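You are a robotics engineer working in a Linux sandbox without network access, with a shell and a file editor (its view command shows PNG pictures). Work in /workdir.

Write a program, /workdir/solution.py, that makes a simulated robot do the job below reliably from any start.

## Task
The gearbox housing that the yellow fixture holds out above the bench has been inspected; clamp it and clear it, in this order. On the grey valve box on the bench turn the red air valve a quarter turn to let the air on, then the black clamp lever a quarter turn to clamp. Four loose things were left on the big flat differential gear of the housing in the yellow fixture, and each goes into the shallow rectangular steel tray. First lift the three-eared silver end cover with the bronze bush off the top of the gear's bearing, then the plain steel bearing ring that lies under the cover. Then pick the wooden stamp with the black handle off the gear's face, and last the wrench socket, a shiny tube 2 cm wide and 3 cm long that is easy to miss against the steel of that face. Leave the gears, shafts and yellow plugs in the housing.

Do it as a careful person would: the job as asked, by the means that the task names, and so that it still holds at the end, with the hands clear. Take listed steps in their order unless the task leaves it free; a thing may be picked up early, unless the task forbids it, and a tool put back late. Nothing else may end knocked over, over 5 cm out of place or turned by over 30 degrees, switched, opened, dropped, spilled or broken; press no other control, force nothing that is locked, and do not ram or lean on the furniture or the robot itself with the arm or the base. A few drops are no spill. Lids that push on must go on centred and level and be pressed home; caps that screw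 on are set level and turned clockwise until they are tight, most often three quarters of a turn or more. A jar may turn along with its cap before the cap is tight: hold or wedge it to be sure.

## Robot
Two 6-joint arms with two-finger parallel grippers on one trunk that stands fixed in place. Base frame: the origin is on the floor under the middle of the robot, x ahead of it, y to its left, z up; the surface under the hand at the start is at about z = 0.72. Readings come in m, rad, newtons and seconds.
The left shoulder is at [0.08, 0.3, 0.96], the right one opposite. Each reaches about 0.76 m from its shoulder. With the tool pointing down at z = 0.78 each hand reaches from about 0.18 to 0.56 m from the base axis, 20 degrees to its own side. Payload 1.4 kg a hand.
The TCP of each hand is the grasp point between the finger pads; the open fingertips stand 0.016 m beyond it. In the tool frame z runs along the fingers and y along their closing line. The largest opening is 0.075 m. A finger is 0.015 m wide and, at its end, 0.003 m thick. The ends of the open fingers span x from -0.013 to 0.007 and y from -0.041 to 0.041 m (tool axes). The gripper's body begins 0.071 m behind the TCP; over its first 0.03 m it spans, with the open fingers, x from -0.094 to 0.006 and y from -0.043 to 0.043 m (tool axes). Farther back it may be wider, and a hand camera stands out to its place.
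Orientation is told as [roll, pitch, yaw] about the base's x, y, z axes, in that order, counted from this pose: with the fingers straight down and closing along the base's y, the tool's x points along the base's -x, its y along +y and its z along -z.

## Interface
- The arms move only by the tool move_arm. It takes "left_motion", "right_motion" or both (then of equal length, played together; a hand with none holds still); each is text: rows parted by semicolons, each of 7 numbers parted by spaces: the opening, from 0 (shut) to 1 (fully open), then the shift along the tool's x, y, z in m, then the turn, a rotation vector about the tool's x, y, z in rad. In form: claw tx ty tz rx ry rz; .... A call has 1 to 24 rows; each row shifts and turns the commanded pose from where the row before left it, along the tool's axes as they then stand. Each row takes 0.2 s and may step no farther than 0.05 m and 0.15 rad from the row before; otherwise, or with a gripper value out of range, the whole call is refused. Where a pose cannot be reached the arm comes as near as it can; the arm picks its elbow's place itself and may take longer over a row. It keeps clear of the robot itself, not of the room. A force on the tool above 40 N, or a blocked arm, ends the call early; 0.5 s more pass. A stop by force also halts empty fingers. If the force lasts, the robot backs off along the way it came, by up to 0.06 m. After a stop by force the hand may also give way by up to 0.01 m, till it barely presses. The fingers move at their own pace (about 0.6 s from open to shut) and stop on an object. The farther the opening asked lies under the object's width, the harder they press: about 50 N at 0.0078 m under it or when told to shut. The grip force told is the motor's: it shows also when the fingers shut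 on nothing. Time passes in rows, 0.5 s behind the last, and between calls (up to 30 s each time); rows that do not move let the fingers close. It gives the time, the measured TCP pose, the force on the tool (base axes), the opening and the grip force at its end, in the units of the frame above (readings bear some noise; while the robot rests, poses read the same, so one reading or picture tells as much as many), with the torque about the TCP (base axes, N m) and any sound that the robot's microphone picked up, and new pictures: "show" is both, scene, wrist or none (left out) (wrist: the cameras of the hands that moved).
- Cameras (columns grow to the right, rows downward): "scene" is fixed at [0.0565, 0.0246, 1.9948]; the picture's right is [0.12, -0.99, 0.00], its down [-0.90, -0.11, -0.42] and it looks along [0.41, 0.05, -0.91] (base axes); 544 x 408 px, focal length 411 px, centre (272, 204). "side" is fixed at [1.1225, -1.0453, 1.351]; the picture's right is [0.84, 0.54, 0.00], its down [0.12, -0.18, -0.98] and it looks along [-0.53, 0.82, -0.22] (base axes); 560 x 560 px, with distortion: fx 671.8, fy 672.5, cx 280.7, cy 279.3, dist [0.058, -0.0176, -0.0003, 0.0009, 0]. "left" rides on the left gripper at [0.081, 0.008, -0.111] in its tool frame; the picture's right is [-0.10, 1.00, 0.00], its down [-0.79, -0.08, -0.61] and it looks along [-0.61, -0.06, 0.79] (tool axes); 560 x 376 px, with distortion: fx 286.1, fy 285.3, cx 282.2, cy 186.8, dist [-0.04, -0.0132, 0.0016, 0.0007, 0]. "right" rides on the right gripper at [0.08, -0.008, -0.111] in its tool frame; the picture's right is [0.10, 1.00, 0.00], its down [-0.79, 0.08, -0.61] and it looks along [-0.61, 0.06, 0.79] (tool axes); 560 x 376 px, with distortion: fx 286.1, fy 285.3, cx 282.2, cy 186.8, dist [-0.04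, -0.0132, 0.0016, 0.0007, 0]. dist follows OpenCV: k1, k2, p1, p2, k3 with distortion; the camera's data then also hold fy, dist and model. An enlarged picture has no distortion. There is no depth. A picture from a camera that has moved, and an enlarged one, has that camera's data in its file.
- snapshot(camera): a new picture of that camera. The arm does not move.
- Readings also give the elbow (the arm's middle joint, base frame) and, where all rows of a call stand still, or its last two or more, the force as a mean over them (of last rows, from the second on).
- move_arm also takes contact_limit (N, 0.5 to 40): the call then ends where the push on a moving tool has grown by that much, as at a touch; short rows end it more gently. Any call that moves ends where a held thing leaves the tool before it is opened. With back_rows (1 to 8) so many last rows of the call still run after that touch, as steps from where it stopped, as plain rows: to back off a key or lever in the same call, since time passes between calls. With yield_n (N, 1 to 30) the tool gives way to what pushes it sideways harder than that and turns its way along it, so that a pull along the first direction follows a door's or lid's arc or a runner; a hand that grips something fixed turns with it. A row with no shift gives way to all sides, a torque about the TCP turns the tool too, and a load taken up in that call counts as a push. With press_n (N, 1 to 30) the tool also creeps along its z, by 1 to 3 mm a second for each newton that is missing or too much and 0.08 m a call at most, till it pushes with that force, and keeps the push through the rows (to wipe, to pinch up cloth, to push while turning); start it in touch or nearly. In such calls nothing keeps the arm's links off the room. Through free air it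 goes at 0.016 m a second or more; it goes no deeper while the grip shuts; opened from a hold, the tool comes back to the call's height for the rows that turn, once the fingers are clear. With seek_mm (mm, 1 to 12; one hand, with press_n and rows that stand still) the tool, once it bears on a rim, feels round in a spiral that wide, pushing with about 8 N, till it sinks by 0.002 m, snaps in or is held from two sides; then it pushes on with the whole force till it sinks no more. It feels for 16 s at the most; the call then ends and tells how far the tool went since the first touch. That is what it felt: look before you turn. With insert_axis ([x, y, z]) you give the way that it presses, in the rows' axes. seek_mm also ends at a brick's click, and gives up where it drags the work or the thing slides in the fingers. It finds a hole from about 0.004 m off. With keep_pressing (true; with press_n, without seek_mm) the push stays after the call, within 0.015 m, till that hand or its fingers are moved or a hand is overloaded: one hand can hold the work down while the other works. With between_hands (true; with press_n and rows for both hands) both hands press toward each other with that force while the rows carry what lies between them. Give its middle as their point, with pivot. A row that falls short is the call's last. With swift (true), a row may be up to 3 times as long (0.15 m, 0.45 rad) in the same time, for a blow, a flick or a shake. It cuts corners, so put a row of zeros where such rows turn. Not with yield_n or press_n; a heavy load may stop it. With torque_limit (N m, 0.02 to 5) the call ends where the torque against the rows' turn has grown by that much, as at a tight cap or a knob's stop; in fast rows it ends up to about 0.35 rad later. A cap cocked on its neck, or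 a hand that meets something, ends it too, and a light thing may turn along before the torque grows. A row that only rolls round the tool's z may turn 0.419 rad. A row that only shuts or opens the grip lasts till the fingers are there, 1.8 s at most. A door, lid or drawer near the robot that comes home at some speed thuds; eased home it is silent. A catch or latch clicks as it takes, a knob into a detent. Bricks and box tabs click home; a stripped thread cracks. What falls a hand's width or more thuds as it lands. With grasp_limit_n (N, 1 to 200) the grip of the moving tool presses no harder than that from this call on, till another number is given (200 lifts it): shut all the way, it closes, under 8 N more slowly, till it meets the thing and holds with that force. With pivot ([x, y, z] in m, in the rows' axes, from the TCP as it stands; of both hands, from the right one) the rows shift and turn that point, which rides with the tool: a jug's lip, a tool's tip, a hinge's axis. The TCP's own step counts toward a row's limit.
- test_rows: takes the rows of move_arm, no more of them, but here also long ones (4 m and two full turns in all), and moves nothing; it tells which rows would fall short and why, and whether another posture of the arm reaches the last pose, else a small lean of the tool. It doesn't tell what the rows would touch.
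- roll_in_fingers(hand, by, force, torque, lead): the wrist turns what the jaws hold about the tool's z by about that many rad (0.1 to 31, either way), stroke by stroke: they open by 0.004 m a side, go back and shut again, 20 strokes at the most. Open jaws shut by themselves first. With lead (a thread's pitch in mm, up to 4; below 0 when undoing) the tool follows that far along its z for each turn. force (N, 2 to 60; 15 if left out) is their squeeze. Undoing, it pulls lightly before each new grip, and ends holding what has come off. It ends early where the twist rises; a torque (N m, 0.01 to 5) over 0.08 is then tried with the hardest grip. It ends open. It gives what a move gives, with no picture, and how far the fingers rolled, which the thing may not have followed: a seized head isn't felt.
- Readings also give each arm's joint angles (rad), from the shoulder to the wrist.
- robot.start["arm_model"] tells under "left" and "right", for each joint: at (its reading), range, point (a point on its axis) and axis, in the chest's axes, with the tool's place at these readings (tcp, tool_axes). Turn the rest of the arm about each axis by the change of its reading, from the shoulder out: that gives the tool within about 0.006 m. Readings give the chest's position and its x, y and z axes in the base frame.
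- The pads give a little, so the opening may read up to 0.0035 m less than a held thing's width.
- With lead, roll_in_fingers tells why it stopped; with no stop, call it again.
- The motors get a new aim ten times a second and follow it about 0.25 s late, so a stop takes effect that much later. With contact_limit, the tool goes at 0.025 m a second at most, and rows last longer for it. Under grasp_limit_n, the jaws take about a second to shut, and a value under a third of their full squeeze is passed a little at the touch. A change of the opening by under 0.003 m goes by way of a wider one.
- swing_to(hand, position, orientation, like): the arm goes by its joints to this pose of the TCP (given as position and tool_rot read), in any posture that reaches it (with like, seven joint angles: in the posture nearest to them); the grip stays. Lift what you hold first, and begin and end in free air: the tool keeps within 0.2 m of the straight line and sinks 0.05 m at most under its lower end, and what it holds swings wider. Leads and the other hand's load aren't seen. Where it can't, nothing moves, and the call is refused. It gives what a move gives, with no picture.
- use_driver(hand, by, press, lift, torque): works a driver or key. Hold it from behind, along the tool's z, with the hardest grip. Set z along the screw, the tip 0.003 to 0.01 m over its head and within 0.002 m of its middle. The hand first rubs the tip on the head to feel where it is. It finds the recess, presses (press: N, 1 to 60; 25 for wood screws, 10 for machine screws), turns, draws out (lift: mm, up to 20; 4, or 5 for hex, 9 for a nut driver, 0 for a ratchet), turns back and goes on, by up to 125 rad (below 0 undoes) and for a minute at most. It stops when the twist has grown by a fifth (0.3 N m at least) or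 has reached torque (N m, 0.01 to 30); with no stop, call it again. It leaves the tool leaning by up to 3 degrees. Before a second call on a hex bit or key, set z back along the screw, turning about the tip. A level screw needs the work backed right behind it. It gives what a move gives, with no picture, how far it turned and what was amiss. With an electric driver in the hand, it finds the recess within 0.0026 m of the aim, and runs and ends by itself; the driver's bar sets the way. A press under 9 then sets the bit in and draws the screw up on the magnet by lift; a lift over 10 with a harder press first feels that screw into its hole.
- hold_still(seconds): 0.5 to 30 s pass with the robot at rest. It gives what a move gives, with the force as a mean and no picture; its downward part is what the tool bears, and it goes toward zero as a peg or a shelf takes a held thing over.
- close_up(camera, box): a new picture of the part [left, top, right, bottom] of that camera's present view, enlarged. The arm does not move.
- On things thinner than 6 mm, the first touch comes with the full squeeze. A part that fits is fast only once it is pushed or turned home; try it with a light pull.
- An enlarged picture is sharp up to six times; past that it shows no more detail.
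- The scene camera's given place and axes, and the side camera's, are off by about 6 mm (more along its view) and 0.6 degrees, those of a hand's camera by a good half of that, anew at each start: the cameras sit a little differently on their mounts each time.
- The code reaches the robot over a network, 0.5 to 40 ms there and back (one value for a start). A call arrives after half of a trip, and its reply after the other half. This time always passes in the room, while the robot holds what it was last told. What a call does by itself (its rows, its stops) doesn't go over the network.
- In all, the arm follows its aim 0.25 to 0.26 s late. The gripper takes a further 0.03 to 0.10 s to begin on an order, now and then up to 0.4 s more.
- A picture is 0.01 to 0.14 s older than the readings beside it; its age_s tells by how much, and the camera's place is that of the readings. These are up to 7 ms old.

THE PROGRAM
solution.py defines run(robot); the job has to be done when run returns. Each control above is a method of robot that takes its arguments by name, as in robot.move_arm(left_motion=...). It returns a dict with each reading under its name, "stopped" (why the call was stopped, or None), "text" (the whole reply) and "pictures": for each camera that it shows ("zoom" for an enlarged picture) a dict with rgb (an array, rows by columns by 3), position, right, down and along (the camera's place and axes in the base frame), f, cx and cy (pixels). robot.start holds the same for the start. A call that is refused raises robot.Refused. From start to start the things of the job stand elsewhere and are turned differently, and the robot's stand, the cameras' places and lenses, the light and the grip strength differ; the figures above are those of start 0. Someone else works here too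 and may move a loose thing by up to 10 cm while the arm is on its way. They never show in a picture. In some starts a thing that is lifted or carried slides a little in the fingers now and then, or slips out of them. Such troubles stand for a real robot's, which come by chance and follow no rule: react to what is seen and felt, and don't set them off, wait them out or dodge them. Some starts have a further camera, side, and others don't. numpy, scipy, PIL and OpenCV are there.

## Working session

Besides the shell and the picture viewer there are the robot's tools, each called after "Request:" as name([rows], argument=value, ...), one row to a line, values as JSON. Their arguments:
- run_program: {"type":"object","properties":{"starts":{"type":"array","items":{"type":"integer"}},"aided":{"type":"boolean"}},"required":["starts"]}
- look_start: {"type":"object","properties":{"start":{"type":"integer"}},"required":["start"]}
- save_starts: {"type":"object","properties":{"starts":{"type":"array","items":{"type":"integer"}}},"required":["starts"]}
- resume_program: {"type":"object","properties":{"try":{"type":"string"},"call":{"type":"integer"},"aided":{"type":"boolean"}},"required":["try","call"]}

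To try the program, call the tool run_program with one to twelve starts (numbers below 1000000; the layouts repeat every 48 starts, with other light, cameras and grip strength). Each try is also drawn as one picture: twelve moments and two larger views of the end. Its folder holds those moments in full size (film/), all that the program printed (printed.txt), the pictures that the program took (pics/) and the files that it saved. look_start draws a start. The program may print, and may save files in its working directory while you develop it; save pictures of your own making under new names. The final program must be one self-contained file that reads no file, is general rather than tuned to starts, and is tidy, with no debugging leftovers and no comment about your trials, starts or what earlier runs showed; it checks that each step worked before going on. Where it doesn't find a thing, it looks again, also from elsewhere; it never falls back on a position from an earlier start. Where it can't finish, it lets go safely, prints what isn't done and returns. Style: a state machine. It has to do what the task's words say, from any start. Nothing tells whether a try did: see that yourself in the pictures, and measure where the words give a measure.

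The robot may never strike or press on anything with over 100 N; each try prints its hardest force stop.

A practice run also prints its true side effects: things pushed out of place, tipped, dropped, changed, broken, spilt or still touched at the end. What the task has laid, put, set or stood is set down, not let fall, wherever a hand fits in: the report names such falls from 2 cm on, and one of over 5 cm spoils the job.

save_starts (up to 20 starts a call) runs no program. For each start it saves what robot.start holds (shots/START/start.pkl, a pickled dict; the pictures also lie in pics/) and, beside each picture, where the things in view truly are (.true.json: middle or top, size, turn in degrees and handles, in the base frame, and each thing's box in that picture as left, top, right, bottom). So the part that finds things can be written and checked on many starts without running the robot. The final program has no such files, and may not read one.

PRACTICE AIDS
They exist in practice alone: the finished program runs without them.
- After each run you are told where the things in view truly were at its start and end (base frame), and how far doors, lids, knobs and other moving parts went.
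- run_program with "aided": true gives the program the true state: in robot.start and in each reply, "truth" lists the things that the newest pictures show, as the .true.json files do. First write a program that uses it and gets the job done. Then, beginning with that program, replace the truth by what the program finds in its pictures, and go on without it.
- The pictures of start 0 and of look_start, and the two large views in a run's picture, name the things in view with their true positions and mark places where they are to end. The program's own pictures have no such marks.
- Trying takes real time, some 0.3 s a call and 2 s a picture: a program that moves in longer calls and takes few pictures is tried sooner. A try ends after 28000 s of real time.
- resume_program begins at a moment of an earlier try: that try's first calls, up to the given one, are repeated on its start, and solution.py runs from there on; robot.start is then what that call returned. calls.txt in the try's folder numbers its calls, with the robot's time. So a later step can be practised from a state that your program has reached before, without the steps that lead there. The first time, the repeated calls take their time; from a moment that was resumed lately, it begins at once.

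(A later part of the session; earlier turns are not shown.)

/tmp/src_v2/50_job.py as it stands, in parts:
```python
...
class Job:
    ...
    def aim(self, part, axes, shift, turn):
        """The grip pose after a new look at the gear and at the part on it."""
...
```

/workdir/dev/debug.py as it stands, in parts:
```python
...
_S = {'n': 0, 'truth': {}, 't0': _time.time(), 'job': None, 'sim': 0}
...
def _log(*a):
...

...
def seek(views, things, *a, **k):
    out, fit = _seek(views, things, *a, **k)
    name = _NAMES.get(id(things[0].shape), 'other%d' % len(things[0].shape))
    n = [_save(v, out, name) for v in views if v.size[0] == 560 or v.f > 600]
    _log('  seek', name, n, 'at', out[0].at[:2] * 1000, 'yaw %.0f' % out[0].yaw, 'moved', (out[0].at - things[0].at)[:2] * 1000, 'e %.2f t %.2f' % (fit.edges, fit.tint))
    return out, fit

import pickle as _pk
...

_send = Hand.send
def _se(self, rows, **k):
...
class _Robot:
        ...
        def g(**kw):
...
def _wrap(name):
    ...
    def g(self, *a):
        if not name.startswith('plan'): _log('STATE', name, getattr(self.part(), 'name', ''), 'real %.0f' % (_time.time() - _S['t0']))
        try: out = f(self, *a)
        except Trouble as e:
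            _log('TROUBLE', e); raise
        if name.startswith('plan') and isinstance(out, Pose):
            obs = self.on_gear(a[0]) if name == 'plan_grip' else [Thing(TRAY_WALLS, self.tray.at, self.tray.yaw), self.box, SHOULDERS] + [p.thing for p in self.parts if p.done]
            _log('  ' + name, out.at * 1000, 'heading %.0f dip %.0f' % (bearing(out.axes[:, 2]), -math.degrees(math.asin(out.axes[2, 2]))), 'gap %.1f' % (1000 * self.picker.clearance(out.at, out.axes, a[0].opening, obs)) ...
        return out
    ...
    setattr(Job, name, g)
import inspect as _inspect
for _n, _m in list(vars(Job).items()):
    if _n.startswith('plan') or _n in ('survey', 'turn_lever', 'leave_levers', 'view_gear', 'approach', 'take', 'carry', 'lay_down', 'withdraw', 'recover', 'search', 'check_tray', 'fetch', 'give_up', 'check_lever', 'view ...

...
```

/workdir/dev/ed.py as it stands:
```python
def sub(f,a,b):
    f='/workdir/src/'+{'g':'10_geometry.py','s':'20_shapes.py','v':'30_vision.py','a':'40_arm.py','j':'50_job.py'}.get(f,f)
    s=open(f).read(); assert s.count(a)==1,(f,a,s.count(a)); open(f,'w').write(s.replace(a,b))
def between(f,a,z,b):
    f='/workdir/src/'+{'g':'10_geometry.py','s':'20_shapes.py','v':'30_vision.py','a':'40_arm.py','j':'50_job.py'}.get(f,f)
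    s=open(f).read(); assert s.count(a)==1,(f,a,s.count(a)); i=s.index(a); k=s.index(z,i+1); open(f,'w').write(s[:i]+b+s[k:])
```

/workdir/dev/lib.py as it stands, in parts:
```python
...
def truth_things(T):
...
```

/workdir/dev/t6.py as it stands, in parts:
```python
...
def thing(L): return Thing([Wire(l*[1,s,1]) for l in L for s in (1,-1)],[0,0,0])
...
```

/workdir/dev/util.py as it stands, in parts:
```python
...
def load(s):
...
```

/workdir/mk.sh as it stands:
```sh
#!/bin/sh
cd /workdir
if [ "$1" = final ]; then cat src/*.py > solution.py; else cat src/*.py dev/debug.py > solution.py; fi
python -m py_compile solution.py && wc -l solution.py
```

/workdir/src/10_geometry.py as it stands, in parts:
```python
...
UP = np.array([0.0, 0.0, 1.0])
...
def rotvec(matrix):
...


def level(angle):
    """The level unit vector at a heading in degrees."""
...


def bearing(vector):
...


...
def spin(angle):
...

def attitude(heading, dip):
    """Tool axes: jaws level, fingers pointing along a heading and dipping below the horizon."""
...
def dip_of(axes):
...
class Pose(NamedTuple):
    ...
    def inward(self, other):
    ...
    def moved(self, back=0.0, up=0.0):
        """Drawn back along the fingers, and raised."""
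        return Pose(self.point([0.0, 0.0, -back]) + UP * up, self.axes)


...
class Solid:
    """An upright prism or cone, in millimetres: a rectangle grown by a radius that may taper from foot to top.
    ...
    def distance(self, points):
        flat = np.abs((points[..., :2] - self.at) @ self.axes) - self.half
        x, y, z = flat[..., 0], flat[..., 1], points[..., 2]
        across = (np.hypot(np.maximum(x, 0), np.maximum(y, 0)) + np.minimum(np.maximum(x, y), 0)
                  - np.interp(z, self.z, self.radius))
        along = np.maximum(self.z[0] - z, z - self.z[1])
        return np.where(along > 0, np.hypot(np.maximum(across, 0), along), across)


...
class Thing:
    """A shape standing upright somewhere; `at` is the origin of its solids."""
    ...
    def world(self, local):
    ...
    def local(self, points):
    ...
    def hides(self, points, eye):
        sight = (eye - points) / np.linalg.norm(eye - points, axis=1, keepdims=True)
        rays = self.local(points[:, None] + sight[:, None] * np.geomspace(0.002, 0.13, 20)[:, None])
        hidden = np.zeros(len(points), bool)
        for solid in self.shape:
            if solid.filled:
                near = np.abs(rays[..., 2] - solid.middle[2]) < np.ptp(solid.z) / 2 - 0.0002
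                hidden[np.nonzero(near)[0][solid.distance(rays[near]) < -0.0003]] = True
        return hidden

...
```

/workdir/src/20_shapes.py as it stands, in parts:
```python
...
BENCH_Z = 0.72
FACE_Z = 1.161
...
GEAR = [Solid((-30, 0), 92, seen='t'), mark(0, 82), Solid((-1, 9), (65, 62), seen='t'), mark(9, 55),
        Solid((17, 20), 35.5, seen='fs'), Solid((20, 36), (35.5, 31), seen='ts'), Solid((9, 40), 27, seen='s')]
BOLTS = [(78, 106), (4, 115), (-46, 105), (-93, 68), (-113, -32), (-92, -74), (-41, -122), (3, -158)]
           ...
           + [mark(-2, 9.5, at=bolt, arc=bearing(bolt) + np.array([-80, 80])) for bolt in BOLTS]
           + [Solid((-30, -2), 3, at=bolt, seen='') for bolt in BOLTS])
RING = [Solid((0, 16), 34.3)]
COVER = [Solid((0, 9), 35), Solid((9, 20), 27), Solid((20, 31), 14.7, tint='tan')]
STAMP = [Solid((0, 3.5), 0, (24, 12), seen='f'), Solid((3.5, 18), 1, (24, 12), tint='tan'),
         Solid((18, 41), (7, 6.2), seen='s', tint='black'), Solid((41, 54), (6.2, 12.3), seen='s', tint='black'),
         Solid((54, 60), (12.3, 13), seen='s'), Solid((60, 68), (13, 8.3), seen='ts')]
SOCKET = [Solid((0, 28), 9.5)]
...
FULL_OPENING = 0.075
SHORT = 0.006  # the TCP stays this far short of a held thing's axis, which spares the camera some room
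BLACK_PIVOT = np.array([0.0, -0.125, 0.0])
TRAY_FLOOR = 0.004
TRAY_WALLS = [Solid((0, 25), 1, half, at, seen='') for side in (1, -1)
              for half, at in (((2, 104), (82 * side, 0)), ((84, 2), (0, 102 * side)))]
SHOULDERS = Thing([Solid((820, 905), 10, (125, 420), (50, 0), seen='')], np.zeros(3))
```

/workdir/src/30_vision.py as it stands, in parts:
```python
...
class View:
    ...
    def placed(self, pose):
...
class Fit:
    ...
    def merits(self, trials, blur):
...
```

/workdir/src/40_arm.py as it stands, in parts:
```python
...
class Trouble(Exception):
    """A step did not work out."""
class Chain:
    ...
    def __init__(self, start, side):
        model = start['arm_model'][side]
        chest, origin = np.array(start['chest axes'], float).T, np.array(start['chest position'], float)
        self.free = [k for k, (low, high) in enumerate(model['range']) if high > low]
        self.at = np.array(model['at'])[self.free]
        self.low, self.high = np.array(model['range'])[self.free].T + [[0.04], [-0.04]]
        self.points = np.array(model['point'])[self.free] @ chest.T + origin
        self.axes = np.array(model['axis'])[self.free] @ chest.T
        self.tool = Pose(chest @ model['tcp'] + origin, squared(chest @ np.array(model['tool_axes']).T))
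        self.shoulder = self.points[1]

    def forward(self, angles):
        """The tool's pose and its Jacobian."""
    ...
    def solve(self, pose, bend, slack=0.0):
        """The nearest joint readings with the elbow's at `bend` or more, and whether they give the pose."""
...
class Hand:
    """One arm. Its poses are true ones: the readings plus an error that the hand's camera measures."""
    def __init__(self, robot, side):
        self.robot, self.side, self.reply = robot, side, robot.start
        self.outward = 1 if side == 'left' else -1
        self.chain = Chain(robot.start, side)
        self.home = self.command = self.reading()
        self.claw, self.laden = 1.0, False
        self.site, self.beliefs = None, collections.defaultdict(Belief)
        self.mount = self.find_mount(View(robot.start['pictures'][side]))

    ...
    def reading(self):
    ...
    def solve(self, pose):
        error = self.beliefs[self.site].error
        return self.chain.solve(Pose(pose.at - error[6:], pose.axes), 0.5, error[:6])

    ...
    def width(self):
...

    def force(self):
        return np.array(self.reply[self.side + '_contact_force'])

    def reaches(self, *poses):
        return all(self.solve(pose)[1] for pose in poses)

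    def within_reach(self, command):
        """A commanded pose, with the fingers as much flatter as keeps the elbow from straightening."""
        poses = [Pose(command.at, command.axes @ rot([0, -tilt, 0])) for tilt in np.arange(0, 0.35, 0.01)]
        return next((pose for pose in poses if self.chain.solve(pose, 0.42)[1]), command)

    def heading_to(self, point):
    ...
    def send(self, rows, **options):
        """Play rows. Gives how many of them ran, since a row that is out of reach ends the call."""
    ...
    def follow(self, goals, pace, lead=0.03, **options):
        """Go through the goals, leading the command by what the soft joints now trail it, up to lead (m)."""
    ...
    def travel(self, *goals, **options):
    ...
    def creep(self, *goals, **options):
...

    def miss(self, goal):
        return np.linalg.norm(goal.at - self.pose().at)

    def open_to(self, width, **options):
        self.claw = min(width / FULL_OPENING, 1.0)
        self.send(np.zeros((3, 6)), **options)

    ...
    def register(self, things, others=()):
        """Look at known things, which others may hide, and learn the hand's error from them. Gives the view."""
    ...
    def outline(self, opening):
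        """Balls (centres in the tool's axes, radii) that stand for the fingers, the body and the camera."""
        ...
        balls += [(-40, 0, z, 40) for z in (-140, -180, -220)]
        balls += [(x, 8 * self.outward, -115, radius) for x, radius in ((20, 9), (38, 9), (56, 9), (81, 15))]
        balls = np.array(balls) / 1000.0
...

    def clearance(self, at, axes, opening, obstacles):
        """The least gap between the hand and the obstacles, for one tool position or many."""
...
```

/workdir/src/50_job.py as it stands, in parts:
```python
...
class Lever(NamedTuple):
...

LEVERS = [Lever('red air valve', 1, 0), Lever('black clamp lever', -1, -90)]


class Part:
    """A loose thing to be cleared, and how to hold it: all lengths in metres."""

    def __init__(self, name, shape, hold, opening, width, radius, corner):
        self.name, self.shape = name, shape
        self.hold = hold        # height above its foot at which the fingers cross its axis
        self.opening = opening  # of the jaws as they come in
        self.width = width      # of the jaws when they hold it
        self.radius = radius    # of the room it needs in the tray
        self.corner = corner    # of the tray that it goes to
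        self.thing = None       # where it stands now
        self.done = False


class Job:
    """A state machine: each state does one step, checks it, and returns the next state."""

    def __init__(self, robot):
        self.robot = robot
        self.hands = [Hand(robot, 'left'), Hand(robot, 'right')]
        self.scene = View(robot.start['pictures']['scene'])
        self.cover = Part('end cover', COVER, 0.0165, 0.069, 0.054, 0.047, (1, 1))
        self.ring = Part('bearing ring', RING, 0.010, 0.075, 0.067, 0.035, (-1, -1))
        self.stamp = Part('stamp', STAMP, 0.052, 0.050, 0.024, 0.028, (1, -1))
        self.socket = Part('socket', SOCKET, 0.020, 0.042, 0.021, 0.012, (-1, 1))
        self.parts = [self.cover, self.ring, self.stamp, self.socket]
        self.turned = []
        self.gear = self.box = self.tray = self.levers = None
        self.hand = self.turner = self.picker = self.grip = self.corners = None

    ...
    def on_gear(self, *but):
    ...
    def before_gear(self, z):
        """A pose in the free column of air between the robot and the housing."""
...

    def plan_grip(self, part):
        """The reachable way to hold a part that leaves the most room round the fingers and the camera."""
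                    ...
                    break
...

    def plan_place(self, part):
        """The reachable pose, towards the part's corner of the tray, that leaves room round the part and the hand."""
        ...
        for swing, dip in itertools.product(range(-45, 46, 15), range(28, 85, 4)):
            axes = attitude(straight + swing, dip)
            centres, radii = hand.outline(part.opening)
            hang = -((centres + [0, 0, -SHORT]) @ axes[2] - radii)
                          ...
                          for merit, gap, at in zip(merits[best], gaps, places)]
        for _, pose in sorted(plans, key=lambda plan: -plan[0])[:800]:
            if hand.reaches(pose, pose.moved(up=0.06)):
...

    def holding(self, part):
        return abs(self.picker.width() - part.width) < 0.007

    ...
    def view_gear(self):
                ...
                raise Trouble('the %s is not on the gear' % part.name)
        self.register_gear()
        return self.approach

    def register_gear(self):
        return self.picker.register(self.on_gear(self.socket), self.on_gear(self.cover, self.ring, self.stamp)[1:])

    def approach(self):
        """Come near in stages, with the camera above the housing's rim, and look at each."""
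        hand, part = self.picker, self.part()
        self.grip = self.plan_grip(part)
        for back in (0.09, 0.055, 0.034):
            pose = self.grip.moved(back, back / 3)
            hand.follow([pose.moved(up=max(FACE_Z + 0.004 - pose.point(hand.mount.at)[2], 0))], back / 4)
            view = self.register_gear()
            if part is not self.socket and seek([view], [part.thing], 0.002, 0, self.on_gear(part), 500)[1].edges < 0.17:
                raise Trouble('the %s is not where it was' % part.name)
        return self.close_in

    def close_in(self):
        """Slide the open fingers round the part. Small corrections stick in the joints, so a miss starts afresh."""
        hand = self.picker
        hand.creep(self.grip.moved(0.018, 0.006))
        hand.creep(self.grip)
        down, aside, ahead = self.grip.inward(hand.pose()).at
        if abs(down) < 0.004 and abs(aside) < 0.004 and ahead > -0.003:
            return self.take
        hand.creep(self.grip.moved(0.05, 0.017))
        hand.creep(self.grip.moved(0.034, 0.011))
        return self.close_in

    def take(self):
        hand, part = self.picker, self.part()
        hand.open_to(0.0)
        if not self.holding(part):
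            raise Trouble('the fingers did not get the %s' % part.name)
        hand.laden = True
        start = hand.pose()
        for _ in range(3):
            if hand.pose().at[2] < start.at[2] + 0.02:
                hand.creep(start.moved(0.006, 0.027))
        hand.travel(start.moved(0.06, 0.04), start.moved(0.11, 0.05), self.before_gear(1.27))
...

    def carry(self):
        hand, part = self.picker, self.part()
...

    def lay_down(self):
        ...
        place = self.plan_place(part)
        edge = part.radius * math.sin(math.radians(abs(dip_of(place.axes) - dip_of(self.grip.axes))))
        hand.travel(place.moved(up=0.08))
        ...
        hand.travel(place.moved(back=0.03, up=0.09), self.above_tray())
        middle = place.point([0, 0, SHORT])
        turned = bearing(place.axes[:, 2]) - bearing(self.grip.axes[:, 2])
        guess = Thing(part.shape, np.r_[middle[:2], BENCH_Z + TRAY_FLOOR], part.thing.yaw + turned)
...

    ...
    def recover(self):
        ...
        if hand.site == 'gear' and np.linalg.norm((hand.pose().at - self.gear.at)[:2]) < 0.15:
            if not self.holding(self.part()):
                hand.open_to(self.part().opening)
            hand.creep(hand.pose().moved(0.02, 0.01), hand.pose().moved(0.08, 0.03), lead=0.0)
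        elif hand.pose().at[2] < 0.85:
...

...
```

```bash
cd /workdir; cp -r src /tmp/src_v3; cd dev; cat > /tmp/e.py <<'E'
from ed import *
sub('g','''        """Drawn back along the fingers, and raised."""
        return Pose(self.point([0.0, 0.0, -back]) + UP * up, self.axes)
''','''        """Drawn back level, away from where the fingers point, and raised."""
        return Pose(self.at - level(bearing(self.axes[:, 2])) * back + UP * up, self.axes)

    def swung(self, centre, angle):
        return Pose(centre + spin(angle) @ (self.at - centre), spin(angle) @ self.axes)
''')
sub('g','''        return np.where(along > 0, np.hypot(np.maximum(across, 0), along), across)
''','''        return np.where(along > 0, np.hypot(np.maximum(across, 0), along), np.maximum(across, along))
''')
sub('g','''                near = np.abs(rays[..., 2] - solid.middle[2]) < np.ptp(solid.z) / 2 - 0.0002
''','''                near = np.abs(rays[..., 2] - solid.middle[2]) < np.ptp(solid.z) / 2
''')
sub('s','''           + [Solid((-30, -2), 3, at=bolt, seen='') for bolt in BOLTS])
''','''           + [Solid((-30, -2), 3, at=bolt, seen='') for bolt in BOLTS])
BULGES = [Solid((-200, -2), radius, at=at, seen='')
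          for radius, at in ((113, (0, 0)), (10, BOLTS[2]), (11, BOLTS[3]), (25, (-90, 33)), (15, (-130, 9)),
                             (15, (-117, 8)), (16, BOLTS[4]), (13, BOLTS[5]))]
''')
sub('s','''SHORT = 0.006  # the TCP stays this far short of a held thing's axis, which spares the camera some room
''','''FINGERTIP = np.array([0.0044, 0.0, 0.016])  # its lower corner
''')
sub('a','''        self.points = np.array(model['point'])''','''        self.high[3] = min(self.high[3], 1.25)  # bent farther, the gripper can meet the wrist
        self.points = np.array(model['point'])''')
sub('a','''        return self.chain.solve(Pose(pose.at - error[6:], pose.axes), 0.5, error[:6])''','''        return self.chain.solve(Pose(pose.at - error[6:], pose.axes), 0.44, error[:6])''')
sub('a','''self.chain.solve(pose, 0.42)[1]), command)''','''self.chain.solve(pose, 0.38)[1]), command)''')
sub('a','''        self.home = self.command = self.reading()''','''        self.command = self.reading()''')
between('a','''    def miss(self, goal):''','''    def open_to(''','''    def aim(self, point):
        """Bring the TCP in line with a point by the wrist alone, whose joints stick the least."""
        for _ in range(6):
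            angles = self.chain.solve(self.command, 0.3)[0]
            tool, jacobian = self.chain.forward(angles)
            turn = np.linalg.lstsq(jacobian[:3, 3:5], point - self.pose().at, rcond=None)[0]
            size = np.linalg.norm(jacobian[:3, 3:5] @ turn)
            if size < 0.0012:
                return
            angles = angles + np.r_[0, 0, 0, turn * min(1.0, 0.006 / size), 0]
            row = tool.inward(self.chain.forward(angles)[0])
            self.send([np.r_[row.at, rotvec(row.axes)], np.zeros(6)])

''')
sub('a','''((20, 9), (38, 9), (56, 9), (81, 15))''','''((20, 9), (38, 9), (56, 9), (81, 13))''')
between('j','''class Part:''','''class Job:''','''class Part:
    """A loose thing to be cleared, and how to hold it: all lengths in metres."""

    def __init__(self, name, shape, tips, opening, widths, radius, corner):
        self.name, self.shape = name, shape
        self.tips = tips        # height of the fingertips above its foot
        self.opening = opening  # of the jaws as they come in
        self.widths = widths    # least and most between the jaws when they hold it
        self.radius = radius    # of the room it needs in the tray
        self.corner = corner    # of the tray that it goes to
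        self.thing = None       # where it stands now
        self.done = False


class Grip(NamedTuple):
    part: Part
    pose: Pose
    beyond: float  # how far the fingertips reach beyond the part's axis
    merit: float


def tips_at(point, heading, dip, beyond):
    """The pose with the fingertips at the height of a point, and so far beyond it."""
    axes = attitude(heading, dip)
    return Pose(point + level(heading) * beyond - axes @ FINGERTIP, axes)


''')
between('j','''        self.cover = Part(''','''        self.parts = [''','''        self.cover = Part('end cover', COVER, 0.0185, 0.045, (0.025, 0.033), 0.047, (1, 1))
        self.ring = Part('bearing ring', RING, -0.001, 0.075, (0.063, 0.071), 0.035, (-1, -1))
        self.stamp = Part('stamp', STAMP, 0.043, 0.050, (0.010, 0.028), 0.028, (1, -1))
        self.socket = Part('socket', SOCKET, 0.011, 0.042, (0.016, 0.025), 0.012, (-1, 1))
''')
between('j','''    def plan_grip(self, part):''','''    def plan_place(''','''    def plan_grip(self, part, *ignored):
        """The reachable way to hold a part that leaves the most room round the fingers and the camera."""
        hand, point = self.picker, part.thing.at + UP * part.tips
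        straight, grips = hand.heading_to(point), []
        loose = [Thing(GEAR, self.gear.at)] + self.on_gear(part, *ignored)[1:]
        housing = [Thing(BULGES, self.gear.at, self.gear.yaw)]
        for swing, beyond in itertools.product(range(-54, 55, 3), (0.005, 0.008, 0.011)):
            for dip in range(2, 31, 2):
                pose = tips_at(point, straight + swing, dip, beyond)
                angles, reached = hand.solve(pose)
                if not reached:
                    break
                way = np.array([pose.moved(back, back * SLOPE).at for back in (0, 0.012, 0.024, 0.04)])
                room, gap = (hand.clearance(way, pose.axes, part.opening, things).min() for things in (loose, housing))
                if room > 0.001 and gap > -0.003:
                    merit = (min(room, 0.006) + min(gap, 0.006) + beyond + 0.03 * min(angles[2] - 0.65, 0)
                             + 2e-4 * min(dip, 20) - 5e-5 * abs(swing))
                    grips.append(Grip(part, pose, beyond, merit))
        return max(grips, key=lambda grip: grip.merit, default=Grip(part, None, 0.0, -1.0))

''')
between('j','''            axes = attitude(straight + swing, dip)
            centres''','''        for _, pose in sorted(plans''','''            shift, axes = tips_at(UP * max(part.tips - 0.001, 0.002), straight + swing, dip, self.grip.beyond)
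            places = tray.world(spots[best]) + shift
            gaps = hand.clearance(places, axes, part.opening, obstacles)
            bench = places[0, 2] + (axes @ hand.mount.at)[2] - 0.018 - BENCH_Z
            plans += [(merit + min(gap, bench, 0.008) - 2e-4 * dip - 3e-5 * abs(swing), Pose(at, axes))
                      for merit, gap, at in zip(merits[best], gaps, places)]
''')
sub('j','''        return abs(self.picker.width() - part.width) < 0.007''','''        return part.widths[0] < self.picker.width() < part.widths[1]''')
between('j','''        self.register_gear()
        return self.approach''','''    def carry(self):''','''        self.register_gear()
        return self.choose_grip

    def register_gear(self):
        return self.picker.register(self.on_gear(self.socket), self.on_gear(self.cover, self.ring, self.stamp)[1:])

    def choose_grip(self):
        """Decide how to hold the next part, or how to slide the stamp along the gear first if it is in the way."""
        part, stamp = self.part(), self.stamp
        self.grip, self.slide = self.plan_grip(part), None
        if part in (self.cover, self.ring) and self.grip.merit < 0.008:
            free = self.plan_grip(part, stamp)
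            if free.merit > self.grip.merit + 0.004:
                way = np.array([free.pose.moved(back, back * SLOPE).at for back in (0, 0.02, 0.04)])
                for angle in sorted(range(-60, 61, 4), key=abs):
                    at = Pose(stamp.thing.at, np.eye(3)).swung(self.gear.at, angle).at
                    slid = Thing(STAMP, at, stamp.thing.yaw + angle)
                    if self.picker.clearance(way, free.pose.axes, part.opening, [slid]).min() > 0.012:
                        self.grip, self.slide = self.plan_grip(stamp), angle
                        break
        if self.grip.pose is None:
            raise Trouble('there is no room to take the %s' % self.grip.part.name)
        return self.approach

    def approach(self):
        """Come near in stages, with the camera above the housing's rim, and look at each."""
        hand, part = self.picker, self.grip.part
        hand.claw = part.opening / FULL_OPENING
        for back in (0.09, 0.055, 0.034):
            pose = self.grip.pose.moved(back, back * SLOPE)
            hand.follow([pose.moved(up=max(FACE_Z + 0.004 - pose.point(hand.mount.at)[2], 0))], back / 4)
            view = self.register_gear()
            if part is not self.socket and seek([view], [part.thing], 0.002, 0, self.on_gear(part), 500)[1].edges < 0.17:
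                raise Trouble('the %s is not where it was' % part.name)
        return self.close_in

    def close_in(self):
        """Slide the open fingers round the part, a little high, and lower them."""
        hand, (part, goal, beyond, _) = self.picker, self.grip
        ahead = level(bearing(goal.axes[:, 2]))
        for back in (0.018, 0.008, 0.0, 0.0):
            if (goal.at - hand.pose().at) @ ahead > back + 0.002:
                hand.creep(goal.moved(back, back * SLOPE + 0.004))
                hand.aim(goal.moved(back, back * SLOPE + 0.004).at)
        hand.aim(goal.at)
        miss = hand.pose().at - goal.at
        if beyond + miss @ ahead < 0.002 or np.linalg.norm(np.cross(miss, ahead)) > 0.005:
            raise Trouble('the fingers do not get round the %s' % part.name)
        hand.open_to(0.0)
        if not self.holding(part):
            raise Trouble('the fingers did not get the %s' % part.name)
        return self.slide_aside if self.slide else self.lift

    def slide_aside(self):
        hand, stamp = self.picker, self.stamp
        way = [hand.pose().swung(self.gear.at, angle) for angle in np.linspace(0, self.slide, 5)[1:]]
        for pose in way:
            hand.creep(pose)
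        hand.aim(way[-1].at)
        hand.open_to(stamp.opening)
        hand.creep(way[-1].moved(0.05, 0.03))
        at = Pose(stamp.thing.at, np.eye(3)).swung(self.gear.at, self.slide).at
        stamp.thing = Thing(STAMP, at, stamp.thing.yaw + self.slide)
        return self.view_gear

    def lift(self):
        """The wrist gives way under the load, so it is turned up first, until the part is free."""
        hand = self.picker
        hand.laden = True
        start = hand.pose()
        for _ in range(2):
            if hand.pose().at[2] < start.at[2] + 0.006:
                hand.aim(start.at + UP * 0.010)
        hand.creep(start.moved(0.012, 0.022), lead=0.045)
        hand.travel(start.moved(0.06, 0.05), start.moved(0.11, 0.07), self.before_gear(1.27))
        return self.carry

''')
sub('j','''dip_of(self.grip.axes)''','''dip_of(self.grip.pose.axes)''')
sub('j','''        middle = place.point([0, 0, SHORT])
        turned = bearing(place.axes[:, 2]) - bearing(self.grip.axes[:, 2])''','''        middle = place.moved(back=self.grip.beyond).point(FINGERTIP)
        turned = bearing(place.axes[:, 2]) - bearing(self.grip.pose.axes[:, 2])''')
sub('j','''self.picker = self.grip = self.corners = None''','''self.picker = self.grip = self.slide = self.corners = None''')
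sub('j','''LEVERS = [Lever('red air valve', 1, 0), Lever('black clamp lever', -1, -90)]
''','''LEVERS = [Lever('red air valve', 1, 0), Lever('black clamp lever', -1, -90)]
SLOPE = 0.4  # of the way down to a part on the gear
''')
sub('j','''            if not self.holding(self.part()):
                hand.open_to(self.part().opening)
            hand.creep(hand.pose().moved(0.02, 0.01), hand.pose().moved(0.08, 0.03), lead=0.0)''','''            if not self.holding(self.part()):
                hand.open_to(self.grip.part.opening)
            hand.creep(hand.pose().moved(0.02, 0.012), hand.pose().moved(0.08, 0.045), lead=0.0)''')
E
python /tmp/e.py; python - <<'E'
s=open('/workdir/dev/debug.py').read()
a=s.index("        if name.startswith('plan') and isinstance(out, Pose):"); b=s.index("        return out\n    g.__name__")
s=s[:a]+'''        if name == 'plan_place':
            obs = [Thing(TRAY_WALLS, self.tray.at, self.tray.yaw), self.box, SHOULDERS] + [p.thing for p in self.parts if p.done]
            _log('  ' + name, out.at * 1000, 'heading %.0f dip %.0f' % (bearing(out.axes[:, 2]), dip_of(out.axes)), 'gap %.1f' % (1000 * self.picker.clearance(out.at, out.axes, a[0].opening, obs)), 'local', self.tray.local(out.at) * 1000)
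        if name == 'plan_grip' and out.pose is None: _log('  plan_grip none')
        elif name == 'plan_grip':
            p = out.pose; cl = lambda th: 1000 * self.picker.clearance(p.at, p.axes, a[0].opening, th)
            _log('  plan_grip', a[0].name, len(a), p.at * 1000, 'heading %.0f dip %.0f beyond %.0f merit %.1f' % (bearing(p.axes[:, 2]), dip_of(p.axes), out.beyond * 1000, out.merit * 1000), 'room %.1f gap %.1f' % (cl([Thing(GEAR, self.gear.at)] + self.on_gear(*a)[1:]), cl([Thing(BULGES, self.gear.at, self.gear.yaw)])), 'q', np.round(self.picker.solve(p)[0], 2).tolist())
'''+s[b:]
s=s.replace("if _n.startswith('plan') or _n in ('survey', 'turn_lever', 'leave_levers', 'view_gear', 'approach', 'take', 'carry', 'lay_down', 'withdraw', 'recover', 'search', 'check_tray', 'fetch', 'give_up', 'check_lever', 'view_tray', 'view_levers', 'check_laid', 'inspect', 'let_go', 'close_in'): _wrap(_n)","if _n.startswith('plan') or _n in _STATES: _wrap(_n)")
s=s.replace("import inspect as _inspect\n","_STATES = 'survey view_levers turn_lever leave_levers view_gear choose_grip approach close_in slide_aside lift carry lay_down check_laid withdraw recover search fetch give_up inspect let_go view_bench pick_up'.split()\n")
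s=s.replace("_send = Hand.send","""_aim = Hand.aim
def _a(self, point):
    t, b = _S['sim'], point - self.pose().at; _aim(self, point)
    _log('  aim', point * 1000, 'from', b * 1000, 'to', (point - self.pose().at) * 1000, 'dip %.1f' % dip_of(self.pose().axes), 'F', self.force())
Hand.aim = _a
Hand.force = lambda self: np.array(self.reply[self.side + '_contact_force'])

_send = Hand.send""")
open('/workdir/dev/debug.py','w').write(s)
from ed import *
between('a','    def force(self):','    def reaches(','')
E
cat > t8.py <<'E'
from lib import *
import types
class R: pass
Hand.find_mount=lambda self,view:(lambda v:Pose(v.eye,v.axes))(view.placed(self.reading().inward(Pose(view.eye,view.axes))))
np.set_printoptions(precision=1)
for n in map(int,sys.argv[1].split(',')):
  st,T=load(n)[:2]
  r=R(); r.start=st; j=Job(r); th=truth_things(T)
  j.gear=th['gear']; j.cover.thing=th['cover']; j.ring.thing=th['ring']; j.stamp.thing=th['stamp']; j.socket.thing=th['socket']
  j.picker=min(j.hands,key=lambda h:np.linalg.norm(h.chain.shoulder-j.gear.at)); h=j.picker
  for short in map(float,sys.argv[2].split(',')):
    u=level(h.heading_to(j.gear.at))*0.74+UP*0.67
    h.beliefs[None].error=np.r_[np.zeros(6),-u*short/1000]
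    for p in j.parts: p.done=False
    for p in j.parts:
      for ign in ((),(j.stamp,)) if p is j.ring else ((),):
        t=time.time(); g=j.plan_grip(p,*ign)
        if g.pose is None: print(n,short,p.name,len(ign),'none'); continue
        P=g.pose; cl=lambda th:1000*h.clearance(P.at,P.axes,p.opening,th)
        print(n,short,'%-12s'%p.name,len(ign),'head %.0f dip %.0f beyond %.0f merit %.1f'%(bearing(P.axes[:,2]),dip_of(P.axes),g.beyond*1000,g.merit*1000),'room %.1f gap %.1f'%(cl([Thing(GEAR,j.gear.at)]+j.on_gear(p,*ign)[1:]),cl([Thing(BULGES,j.gear.at,j.gear.yaw)])),'q',np.round(h.solve(P)[0][2:5],2).tolist(),'%.0fs'%(time.time()-t))
      p.done=True
E
sed -i '1s/.*/import sys\nfrom lib import */' t8.py; grep -n "def load" -A8 util.py | head -24; python t8.py 4 0,10,20 & python t8.py 0,8,19 5; wait
```

```text
2:def load(s):
3-    d=pickle.load(open(f'/workdir/shots/{s}/start.pkl','rb'))
4-    T={}
5-    for f in glob.glob(f'/workdir/shots/{s}/pics/*.true.json'):
6-        for t in json.load(open(f))['things']: T[t['name']]=t
7-    return d,T
8:def loadpic(path):
9-    c=json.load(open(path.replace('.png','.json')))
10-    for k in ('position','right','down','along','dist'):
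11-        if k in c: c[k]=np.array(c[k])
12-    c['rgb']=cv2.imread(path)[...,::-1].copy()
13-    return c
14-def proj(c,P):
15-    d=np.asarray(P,float)-c['position']; z=d@c['along']; x=d@c['right']/z; y=d@c['down']/z
16-    if 'dist' in c:Traceback (most recent call last):
  File "/tmp/e.py", line 1, in <module>
    from ed import *
ModuleNotFoundError: No module named 'ed'
Traceback (most recent call last):
  File "/workdir/dev/t8.py", line 19, in <module>
    if g.pose is None: print(n,short,p.name,len(ign),'none'); continue
       ^^^^^^
AttributeError: 'Pose' object has no attribute 'pose'
Traceback (most recent call last):
  File "/workdir/dev/t8.py", line 19, in <module>
    if g.pose is None: print(n,short,p.name,len(ign),'none'); continue
       ^^^^^^
AttributeError: 'Pose' object has no attribute 'pose'
```

```bash
cd /workdir/dev; PYTHONPATH=. python /tmp/e.py; python t8.py 4 0,10,20 > /tmp/o1 & python t8.py 0,8,19 5; wait; cat /tmp/o1
```

```text
0 5.0 end cover    0 head -6 dip 12 beyond 11 merit 25.4 room 18.1 gap 15.8 q [0.73, 0.58, 1.57] 5s
0 5.0 bearing ring 0 head -44 dip 10 beyond 11 merit 22.6 room 8.2 gap 5.6 q [0.68, 0.56, 0.68] 8s
0 5.0 bearing ring 1 head -14 dip 18 beyond 11 merit 26.1 room 8.7 gap 6.0 q [0.74, 0.66, 1.37] 7s
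0 5.0 stamp        0 head -11 dip 20 beyond 11 merit 27.0 room 25.0 gap 44.7 q [1.09, 0.62, 1.56] 9s
0 5.0 socket       0 head -34 dip 20 beyond 11 merit 24.2 room 4.9 gap 12.7 q [1.07, 0.66, 0.85] 7s
8 5.0 end cover    0 head -6 dip 20 beyond 11 merit 27.0 room 18.2 gap 36.3 q [0.65, 0.85, 1.57] 6s
8 5.0 bearing ring 0 head -36 dip 20 beyond 11 merit 25.5 room 6.2 gap 6.1 q [0.77, 0.81, 0.91] 10s
8 5.0 bearing ring 1 head -6 dip 22 beyond 11 merit 27.0 room 8.8 gap 6.1 q [0.95, 0.7, 1.57] 9s
8 5.0 stamp        0 head -12 dip 20 beyond 11 merit 27.0 room 24.6 gap 44.7 q [1.32, 0.59, 1.56] 7s
8 5.0 socket       0 head -34 dip 20 beyond 11 merit 24.2 room 4.8 gap 12.7 q [1.32, 0.63, 0.83] 7s
19 5.0 end cover    0 head 1 dip 8 beyond 11 merit 24.6 room 17.1 gap 11.8 q [0.76, 0.45, 1.53] 4s
19 5.0 bearing ring 0 head 43 dip 4 beyond 5 merit 15.0 room 6.3 gap 5.3 q [0.69, 0.33, 0.56] 6s
19 5.0 bearing ring 1 head 4 dip 14 beyond 11 merit 25.6 room 8.5 gap 8.9 q [0.77, 0.52, 1.46] 6s
19 5.0 stamp        0 head 4 dip 20 beyond 11 merit 27.0 room 33.4 gap 44.7 q [1.02, 0.63, 1.52] 10s
19 5.0 socket       0 head 9 dip 20 beyond 11 merit 22.7 room 1.7 gap 12.7 q [0.79, 0.61, 1.53] 9s
4 0.0 end cover    0 head -0 dip 8 beyond 11 merit 20.6 room 16.5 gap 5.9 q [0.52, 0.53, 1.57] 4s
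4 0.0 bearing ring 0 head -42 dip 2 beyond 8 merit 10.7 room 7.5 gap -1.2 q [0.64, 0.25, 0.61] 6s
4 0.0 bearing ring 1 head -15 dip 12 beyond 8 merit 18.2 room 8.1 gap 2.6 q [0.67, 0.51, 1.23] 5s
4 0.0 stamp        0 head -5 dip 20 beyond 11 merit 27.0 room 27.1 gap 44.7 q [0.85, 0.67, 1.57] 8s
4 0.0 socket       0 head -35 dip 18 beyond 11 merit 23.3 room 4.7 gap 12.7 q [0.67, 0.77, 0.74] 8s
4 10.0 end cover    0 head -0 dip 6 beyond 11 merit 13.7 room 13.9 gap 1.0 q [0.47, 0.52, 1.57] 2s
4 10.0 bearing ring 0 head -24 dip 6 beyond 5 merit 8.9 room 1.8 gap 2.1 q [0.77, 0.32, 1.01] 3s
4 10.0 bearing ring 1 head -12 dip 10 beyond 11 merit 16.3 room 8.2 gap -1.4 q [0.63, 0.48, 1.29] 3s
4 10.0 stamp        0 head -5 dip 20 beyond 11 merit 27.0 room 27.1 gap 44.7 q [0.71, 0.74, 1.57] 8s
4 10.0 socket       0 head -35 dip 16 beyond 11 merit 22.9 room 4.7 gap 12.6 q [0.66, 0.72, 0.73] 8s
4 20.0 end cover    0 head 9 dip 4 beyond 5 merit 4.3 room 11.0 gap -1.6 q [0.47, 0.48, 1.79] 2s
4 20.0 bearing ring 0 head -24 dip 4 beyond 5 merit 7.9 room 3.0 gap 0.3 q [0.73, 0.29, 1.01] 4s
4 20.0 bearing ring 1 head -12 dip 8 beyond 8 merit 13.2 room 7.9 gap -1.3 q [0.63, 0.43, 1.29] 2s
4 20.0 stamp        0 head -5 dip 18 beyond 11 merit 26.6 room 27.2 gap 44.7 q [0.7, 0.71, 1.56] 5s
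4 20.0 socket       0 head 4 dip 22 beyond 11 merit 22.7 room 1.7 gap 12.7 q [0.72, 0.72, 1.58] 5s
```

```bash
cd /workdir/dev; python - <<'E'
from ed import *
sub('s','(25, (-90, 33))','(42, (-73, 33))')
sub('j','self.grip.merit < 0.008:','self.grip.merit < 0.014:')
sub('j','self.grip.merit + 0.004:','self.grip.merit + 0.003:')
E
python t8.py 4 0,10,20 | grep -v -e stamp -e socket > /tmp/o1 & python t8.py 2,7 0,15 | grep -v -e stamp -e socket; wait; cat /tmp/o1; cd ..; ./mk.sh
```

```text
2 0.0 end cover    0 head -11 dip 6 beyond 11 merit 19.7 room 13.7 gap 2.0 q [0.64, 0.42, 1.43] 2s
2 0.0 bearing ring 0 head -44 dip 4 beyond 5 merit 13.1 room 7.6 gap 4.9 q [0.6, 0.34, 0.67] 3s
2 0.0 bearing ring 1 head -14 dip 12 beyond 11 merit 18.6 room 8.4 gap -0.3 q [0.67, 0.49, 1.36] 3s
2 15.0 end cover    0 head -11 dip 4 beyond 8 merit 9.1 room 10.7 gap -1.9 q [0.53, 0.44, 1.42] 1s
2 15.0 bearing ring 0 head -26 dip 6 beyond 5 merit 8.6 room 4.3 gap -0.8 q [0.72, 0.34, 1.07] 3s
2 15.0 bearing ring 1 head -14 dip 10 beyond 5 merit 15.3 room 7.7 gap 3.7 q [0.62, 0.49, 1.36] 2s
7 0.0 end cover    0 head 5 dip 14 beyond 11 merit 25.8 room 18.1 gap 20.9 q [0.68, 0.65, 1.58] 4s
7 0.0 bearing ring 0 head 5 dip 22 beyond 11 merit 19.3 room 2.3 gap 6.1 q [0.54, 0.83, 1.57] 5s
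7 0.0 bearing ring 1 head 11 dip 20 beyond 11 merit 25.7 room 8.7 gap 5.0 q [0.69, 0.72, 1.71] 5s
7 15.0 end cover    0 head 5 dip 10 beyond 11 merit 25.0 room 18.1 gap 10.8 q [0.72, 0.54, 1.57] 3s
7 15.0 bearing ring 0 head -43 dip 4 beyond 11 merit 14.1 room 7.8 gap -0.7 q [0.63, 0.4, 0.48] 5s
7 15.0 bearing ring 1 head -13 dip 16 beyond 11 merit 19.7 room 8.7 gap 1.5 q [0.61, 0.69, 1.17] 5s
4 0.0 end cover    0 head -0 dip 8 beyond 11 merit 20.6 room 16.5 gap 5.9 q [0.52, 0.53, 1.57] 2s
4 0.0 bearing ring 0 head -42 dip 2 beyond 8 merit 10.7 room 7.5 gap -1.2 q [0.64, 0.25, 0.61] 3s
4 0.0 bearing ring 1 head -15 dip 12 beyond 8 merit 17.8 room 8.1 gap 2.2 q [0.67, 0.51, 1.23] 3s
4 10.0 end cover    0 head -0 dip 6 beyond 11 merit 13.7 room 13.9 gap 1.0 q [0.47, 0.52, 1.57] 2s
4 10.0 bearing ring 0 head -27 dip 6 beyond 5 merit 8.3 room 5.4 gap -2.0 q [0.7, 0.35, 0.94] 3s
4 10.0 bearing ring 1 head -12 dip 10 beyond 11 merit 16.3 room 8.2 gap -1.4 q [0.63, 0.48, 1.29] 3s
4 20.0 end cover    0 head 9 dip 4 beyond 5 merit 4.3 room 11.0 gap -1.6 q [0.47, 0.48, 1.79] 1s
4 20.0 bearing ring 0 head -24 dip 6 beyond 5 merit 3.7 room 1.8 gap -1.3 q [0.59, 0.41, 1.01] 2s
4 20.0 bearing ring 1 head -12 dip 8 beyond 8 merit 13.2 room 7.9 gap -1.3 q [0.63, 0.43, 1.29] 2s
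1216 solution.py
```

Request:
run_program(starts=[4,8,19], aided=true)

```text
start 4: the program ran to its end; ended at 362 s after 293 calls; force stops 0; side effects: none; picture: runs/032_start4/film.png
truly, at the start (base frame, m): red air valve middle [0.63, -0.096, 0.794], turned to 0.0 degrees (shut 0.0, open 90.0); black clamp lever middle [0.646, -0.205, 0.794], turned to 90.0 degrees (shut 0.0, open 90.0); bearing end cover middle [0.68, 0.296, 1.227], turned -90.0 degrees; steel drip tray middle [0.426, -0.122, 0.732], turned -46.0 degrees; bearing outer ring middle [0.677, 0.299, 1.209], turned -90.0 degrees; inspection stamp middle [0.608, 0.258, 1.195], turned -59.0 degrees; socket middle [0.615, 0.34, 1.175], turned -90.0 degrees; taper roller bearing middle [0.61, 0.28, 0.735], turned -60.0 degrees; taper roller bearing middle [0.61, 0.36, 0.735], turned -90.0 degrees; taper roller bearing middle [0.61, 0.2, 0.735], turned -30.0 degrees; blue parts tray middle [0.66, 0.24, 0.729], turned -90.0 degrees; taper roller bearing middle [0.61, 0.12, 0.735], turned 0.0 degrees; differential gear middle [0.677, 0.299, 1.111], turned -39.0 degrees; gauge power key middle [0.678, -0.58, 0.855], slid to -0.0 (shut 0.0, open 0.002); short-pinion output shaft middle [0.732, 0.185, 1.082], turned -22.0 degrees; plugs drawer middle [0.436, -0.02, 0.597], slid to 0.0 (shut 0.0, open 0.36)
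truly, at the end (base frame, m): red air valve middle [0.646, -0.08, 0.794], turned to 90.0 degrees (shut 0.0, open 90.0); black clamp lever middle [0.63, -0.221, 0.794], turned to -0.0 degrees (shut 0.0, open 90.0); bearing end cover middle [0.667, 0.294, 1.227], turned -99.0 degrees; steel drip tray middle [0.426, -0.122, 0.732], turned -46.0 degrees; bearing outer ring middle [0.677, 0.299, 1.209], turned -90.0 degrees; inspection stamp middle [0.607, 0.259, 1.195], turned -59.0 degrees; socket middle [0.615, 0.34, 1.175], turned -90.0 degrees; bronze bush middle [0.667, 0.294, 1.238], slid to 0.0 (shut 0.0, open 0.011); differential gear middle [0.677, 0.299, 1.111], turned -39.0 degrees; short-pinion output shaft middle [0.732, 0.185, 1.082], turned -22.0 degrees; wide-gear output shaft middle [0.808, 0.311, 1.079], turned -5.0 degrees; gearbox housing middle [0.756, 0.268, 1.061], turned -39.0 degrees; yellow dust plug middle [0.793, 0.103, 1.151], turned -66.0 degrees; input shaft middle [0.836, 0.223, 1.125], turned 12.0 degrees; yellow dust plug middle [0.907, 0.277, 1.151], turned -66.0 degrees; yellow clamp jaw middle [0.954, 0.17, 1.191], slid to 0.0007 (shut -0.003, open 0.04)
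truly, parts that move: red air valve turns from 0 (shut) to 90 (open) degrees: 0 at the start, 0 to 90 on the way, 90 at the end; black clamp lever turns from 0 (shut) to 90 (open) degrees: 90 at the start, -0 to 90 on the way, -0 at the end; gauge power key slides from 0 (shut) to 2 (open) mm: -0 at the start, -0 to -0 on the way, -0 at the end; plugs drawer slides from 0 (shut) to 360 (open) mm: 0 at the start, 0 to 0 on the way, 0 at the end; gauge plunger slides from 0 (shut) to 37 (open) mm: -0 at the start, -0 to -0 on the way, -0 at the end; bronze bush slides from 0 (shut) to 11 (open) mm: 0 at the start, 0 to 0 on the way, 0 at the end; yellow clamp jaw slides from -3 (shut) to 40 (open) mm: 0.7 at the start, 0.7 to 0.7 on the way, 0.7 at the end
Setback: the fingers do not get round the end cover.
Setback: the fingers do not get round the end cover.
Setback: the fingers do not get round the end cover.
Setback: the fingers do not get round the end cover.
Setback: the left arm stopped in row 2 (left hand): the arm was blocked; the commanded pose is now the measured one.
Setback: the fingers do not get round the end cover.
Not done: the end cover.
Not done: the bearing ring.
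Not done: the stamp.
Not done: the socket.
[362.5] END real 721

start 8: the program ran to its end; ended at 392 s after 273 calls; force stops 0; side effects: none; picture: runs/032_start8/film.png
truly, at the start (base frame, m): red air valve middle [0.53, -0.146, 0.794], turned to 0.0 degrees (shut 0.0, open 90.0); black clamp lever middle [0.546, -0.255, 0.794], turned to 90.0 degrees (shut 0.0, open 90.0); bearing end cover middle [0.58, 0.246, 1.227], turned -90.0 degrees; steel drip tray middle [0.307, -0.179, 0.732], turned -163.0 degrees; bearing outer ring middle [0.577, 0.249, 1.209], turned -90.0 degrees; inspection stamp middle [0.508, 0.208, 1.195], turned -59.0 degrees; socket middle [0.515, 0.29, 1.175], turned -90.0 degrees; taper roller bearing middle [0.51, 0.31, 0.735], turned -90.0 degrees; taper roller bearing middle [0.51, 0.23, 0.735], turned -60.0 degrees; taper roller bearing middle [0.51, 0.15, 0.735], turned -30.0 degrees; blue parts tray middle [0.56, 0.19, 0.729], turned -90.0 degrees; taper roller bearing middle [0.51, 0.07, 0.735], turned 0.0 degrees; differential gear middle [0.577, 0.249, 1.111], turned -39.0 degrees; plugs drawer middle [0.336, -0.07, 0.597], slid to 0.0 (shut 0.0, open 0.36); gauge plunger middle [0.59, -0.63, 0.801], slid to -0.0 (shut 0.0, open 0.037); bolts drawer middle [0.336, -0.57, 0.597], slid to 0.0 (shut 0.0, open 0.36)
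truly, at the end (base frame, m): red air valve middle [0.546, -0.13, 0.794], turned to 90.0 degrees (shut 0.0, open 90.0); black clamp lever middle [0.53, -0.271, 0.794], turned to -0.0 degrees (shut 0.0, open 90.0); bearing end cover middle [0.343, -0.227, 0.734], turned 164.0 degrees; steel drip tray middle [0.307, -0.179, 0.732], turned -163.0 degrees; bearing outer ring middle [0.282, -0.156, 0.732], turned 174.0 degrees; inspection stamp middle [0.334, -0.117, 0.764], turned -108.0 degrees; socket middle [0.289, -0.25, 0.738], turned -139.0 degrees; taper roller bearing middle [0.51, 0.31, 0.735], turned -90.0 degrees; taper roller bearing middle [0.51, 0.23, 0.735], turned -60.0 degrees; taper roller bearing middle [0.51, 0.15, 0.735], turned -30.0 degrees; differential gear middle [0.577, 0.249, 1.111], turned -39.0 degrees; blue parts tray middle [0.56, 0.19, 0.729], turned -90.0 degrees; taper roller bearing middle [0.51, 0.07, 0.735], turned 0.0 degrees; gauge lifting lever middle [0.595, -0.674, 0.858], turned to -0.0 degrees (shut 0.0, open 60.0); gauge plunger middle [0.59, -0.63, 0.801], slid to -0.0 (shut 0.0, open 0.037); short-pinion output shaft middle [0.632, 0.135, 1.082], turned -22.0 degrees
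truly, parts that move: red air valve turns from 0 (shut) to 90 (open) degrees: 0 at the start, 0 to 90 on the way, 90 at the end; black clamp lever turns from 0 (shut) to 90 (open) degrees: 90 at the start, -0 to 90 on the way, -0 at the end; plugs drawer slides from 0 (shut) to 360 (open) mm: 0 at the start, 0 to 0 on the way, 0 at the end; gauge plunger slides from 0 (shut) to 37 (open) mm: -0 at the start, -0 to -0 on the way, -0 at the end; bolts drawer slides from 0 (shut) to 360 (open) mm: 0 at the start, 0 to 0 on the way, 0 at the end; gauge lifting lever turns from 0 (shut) to 60 (open) degrees: -0 at the start, -0 to -0 on the way, -0 at the end; bronze bush slides from 0 (shut) to 11 (open) mm: 0 at the start, 0 to 0 on the way, 0 at the end; yellow clamp jaw slides from -3 (shut) to 40 (open) mm: 0.7 at the start, 0.7 to 0.7 on the way, 0.7 at the end
[391.8] END real 716

start 19: the program ran to its end; ended at 187 s after 159 calls; force stops 0; side effects: end cover is still touched; end cover bush is still touched; picture: runs/032_start19/film.png
truly, at the start (base frame, m): red air valve middle [0.343, -0.548, 0.794], turned to 0.0 degrees (shut 0.0, open 90.0); black clamp lever middle [0.276, -0.637, 0.794], turned to 90.0 degrees (shut 0.0, open 90.0); bearing end cover middle [0.655, -0.307, 1.227], turned -135.0 degrees; steel drip tray middle [0.247, -0.301, 0.732], turned -41.0 degrees; bearing outer ring middle [0.654, -0.303, 1.209], turned -135.0 degrees; inspection stamp middle [0.577, -0.282, 1.195], turned -104.0 degrees; socket middle [0.64, -0.23, 1.175], turned -135.0 degrees; gauge plunger middle [0.042, -0.933, 0.801], slid to -0.0 (shut 0.0, open 0.037); plugs drawer middle [0.259, -0.358, 0.597], slid to 0.0 (shut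 0.0, open 0.36); taper roller bearing middle [0.481, -0.382, 0.735], turned -45.0 degrees; gauge lifting lever middle [0.015, -0.968, 0.858], turned to -0.0 degrees (shut 0.0, open 60.0); short-pinion output shaft middle [0.59, 0.365, 1.314], turned -95.0 degrees; gearbox housing middle [0.676, 0.366, 1.294], turned -112.0 degrees; input shaft middle [0.656, 0.277, 1.357], turned -61.0 degrees
truly, at the end (base frame, m): red air valve middle [0.365, -0.548, 0.794], turned to 90.0 degrees (shut 0.0, open 90.0); black clamp lever middle [0.254, -0.637, 0.794], turned to -0.0 degrees (shut 0.0, open 90.0); bearing end cover middle [0.256, -0.3, 0.856], turned -120.0 degrees; steel drip tray middle [0.247, -0.301, 0.732], turned -41.0 degrees; bearing outer ring middle [0.655, -0.303, 1.209], turned -135.0 degrees; inspection stamp middle [0.577, -0.282, 1.195], turned -104.0 degrees; socket middle [0.64, -0.23, 1.175], turned -135.0 degrees; bronze bush middle [0.265, -0.3, 0.863], slid to -0.0 (shut 0.0, open 0.011); taper roller bearing middle [0.481, -0.382, 0.735], turned -45.0 degrees; plugs drawer middle [0.259, -0.358, 0.597], slid to 0.0 (shut 0.0, open 0.36); taper roller bearing middle [0.537, -0.325, 0.735], turned -75.0 degrees; taper roller bearing middle [0.594, -0.269, 0.735], turned -105.0 degrees; blue parts tray middle [0.601, -0.332, 0.729], turned -135.0 degrees; short-pinion output shaft middle [0.59, 0.365, 1.314], turned -95.0 degrees; gearbox housing middle [0.676, 0.366, 1.294], turned -112.0 degrees; taper roller bearing middle [0.651, -0.212, 0.735], turned -135.0 degrees
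truly, parts that move: red air valve turns from 0 (shut) to 90 (open) degrees: 0 at the start, 0 to 90 on the way, 90 at the end; black clamp lever turns from 0 (shut) to 90 (open) degrees: 90 at the start, -0 to 90 on the way, -0 at the end; gauge plunger slides from 0 (shut) to 37 (open) mm: -0 at the start, -0 to -0 on the way, -0 at the end; plugs drawer slides from 0 (shut) to 360 (open) mm: 0 at the start, 0 to 0 on the way, 0 at the end; gauge lifting lever turns from 0 (shut) to 60 (open) degrees: -0 at the start, -0 to -0 on the way, -0 at the end; bronze bush slides from 0 (shut) to 11 (open) mm: 0 at the start, 0 to 0 on the way, -0 at the end; yellow clamp jaw slides from -3 (shut) to 40 (open) mm: 0.7 at the start, 0.7 to 0.7 on the way, 0.7 at the end
Setback: the way is beyond the reach of the right arm.
Setback: the way is beyond the reach of the right arm.
Setback: the way is beyond the reach of the right arm.
Setback: the way is beyond the reach of the right arm.
Setback: the way is beyond the reach of the right arm.
Setback: the way is beyond the reach of the right arm.
Not done: the end cover.
Not done: the bearing ring.
Not done: the stamp.
Not done: the socket.
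[186.9] END real 465
```

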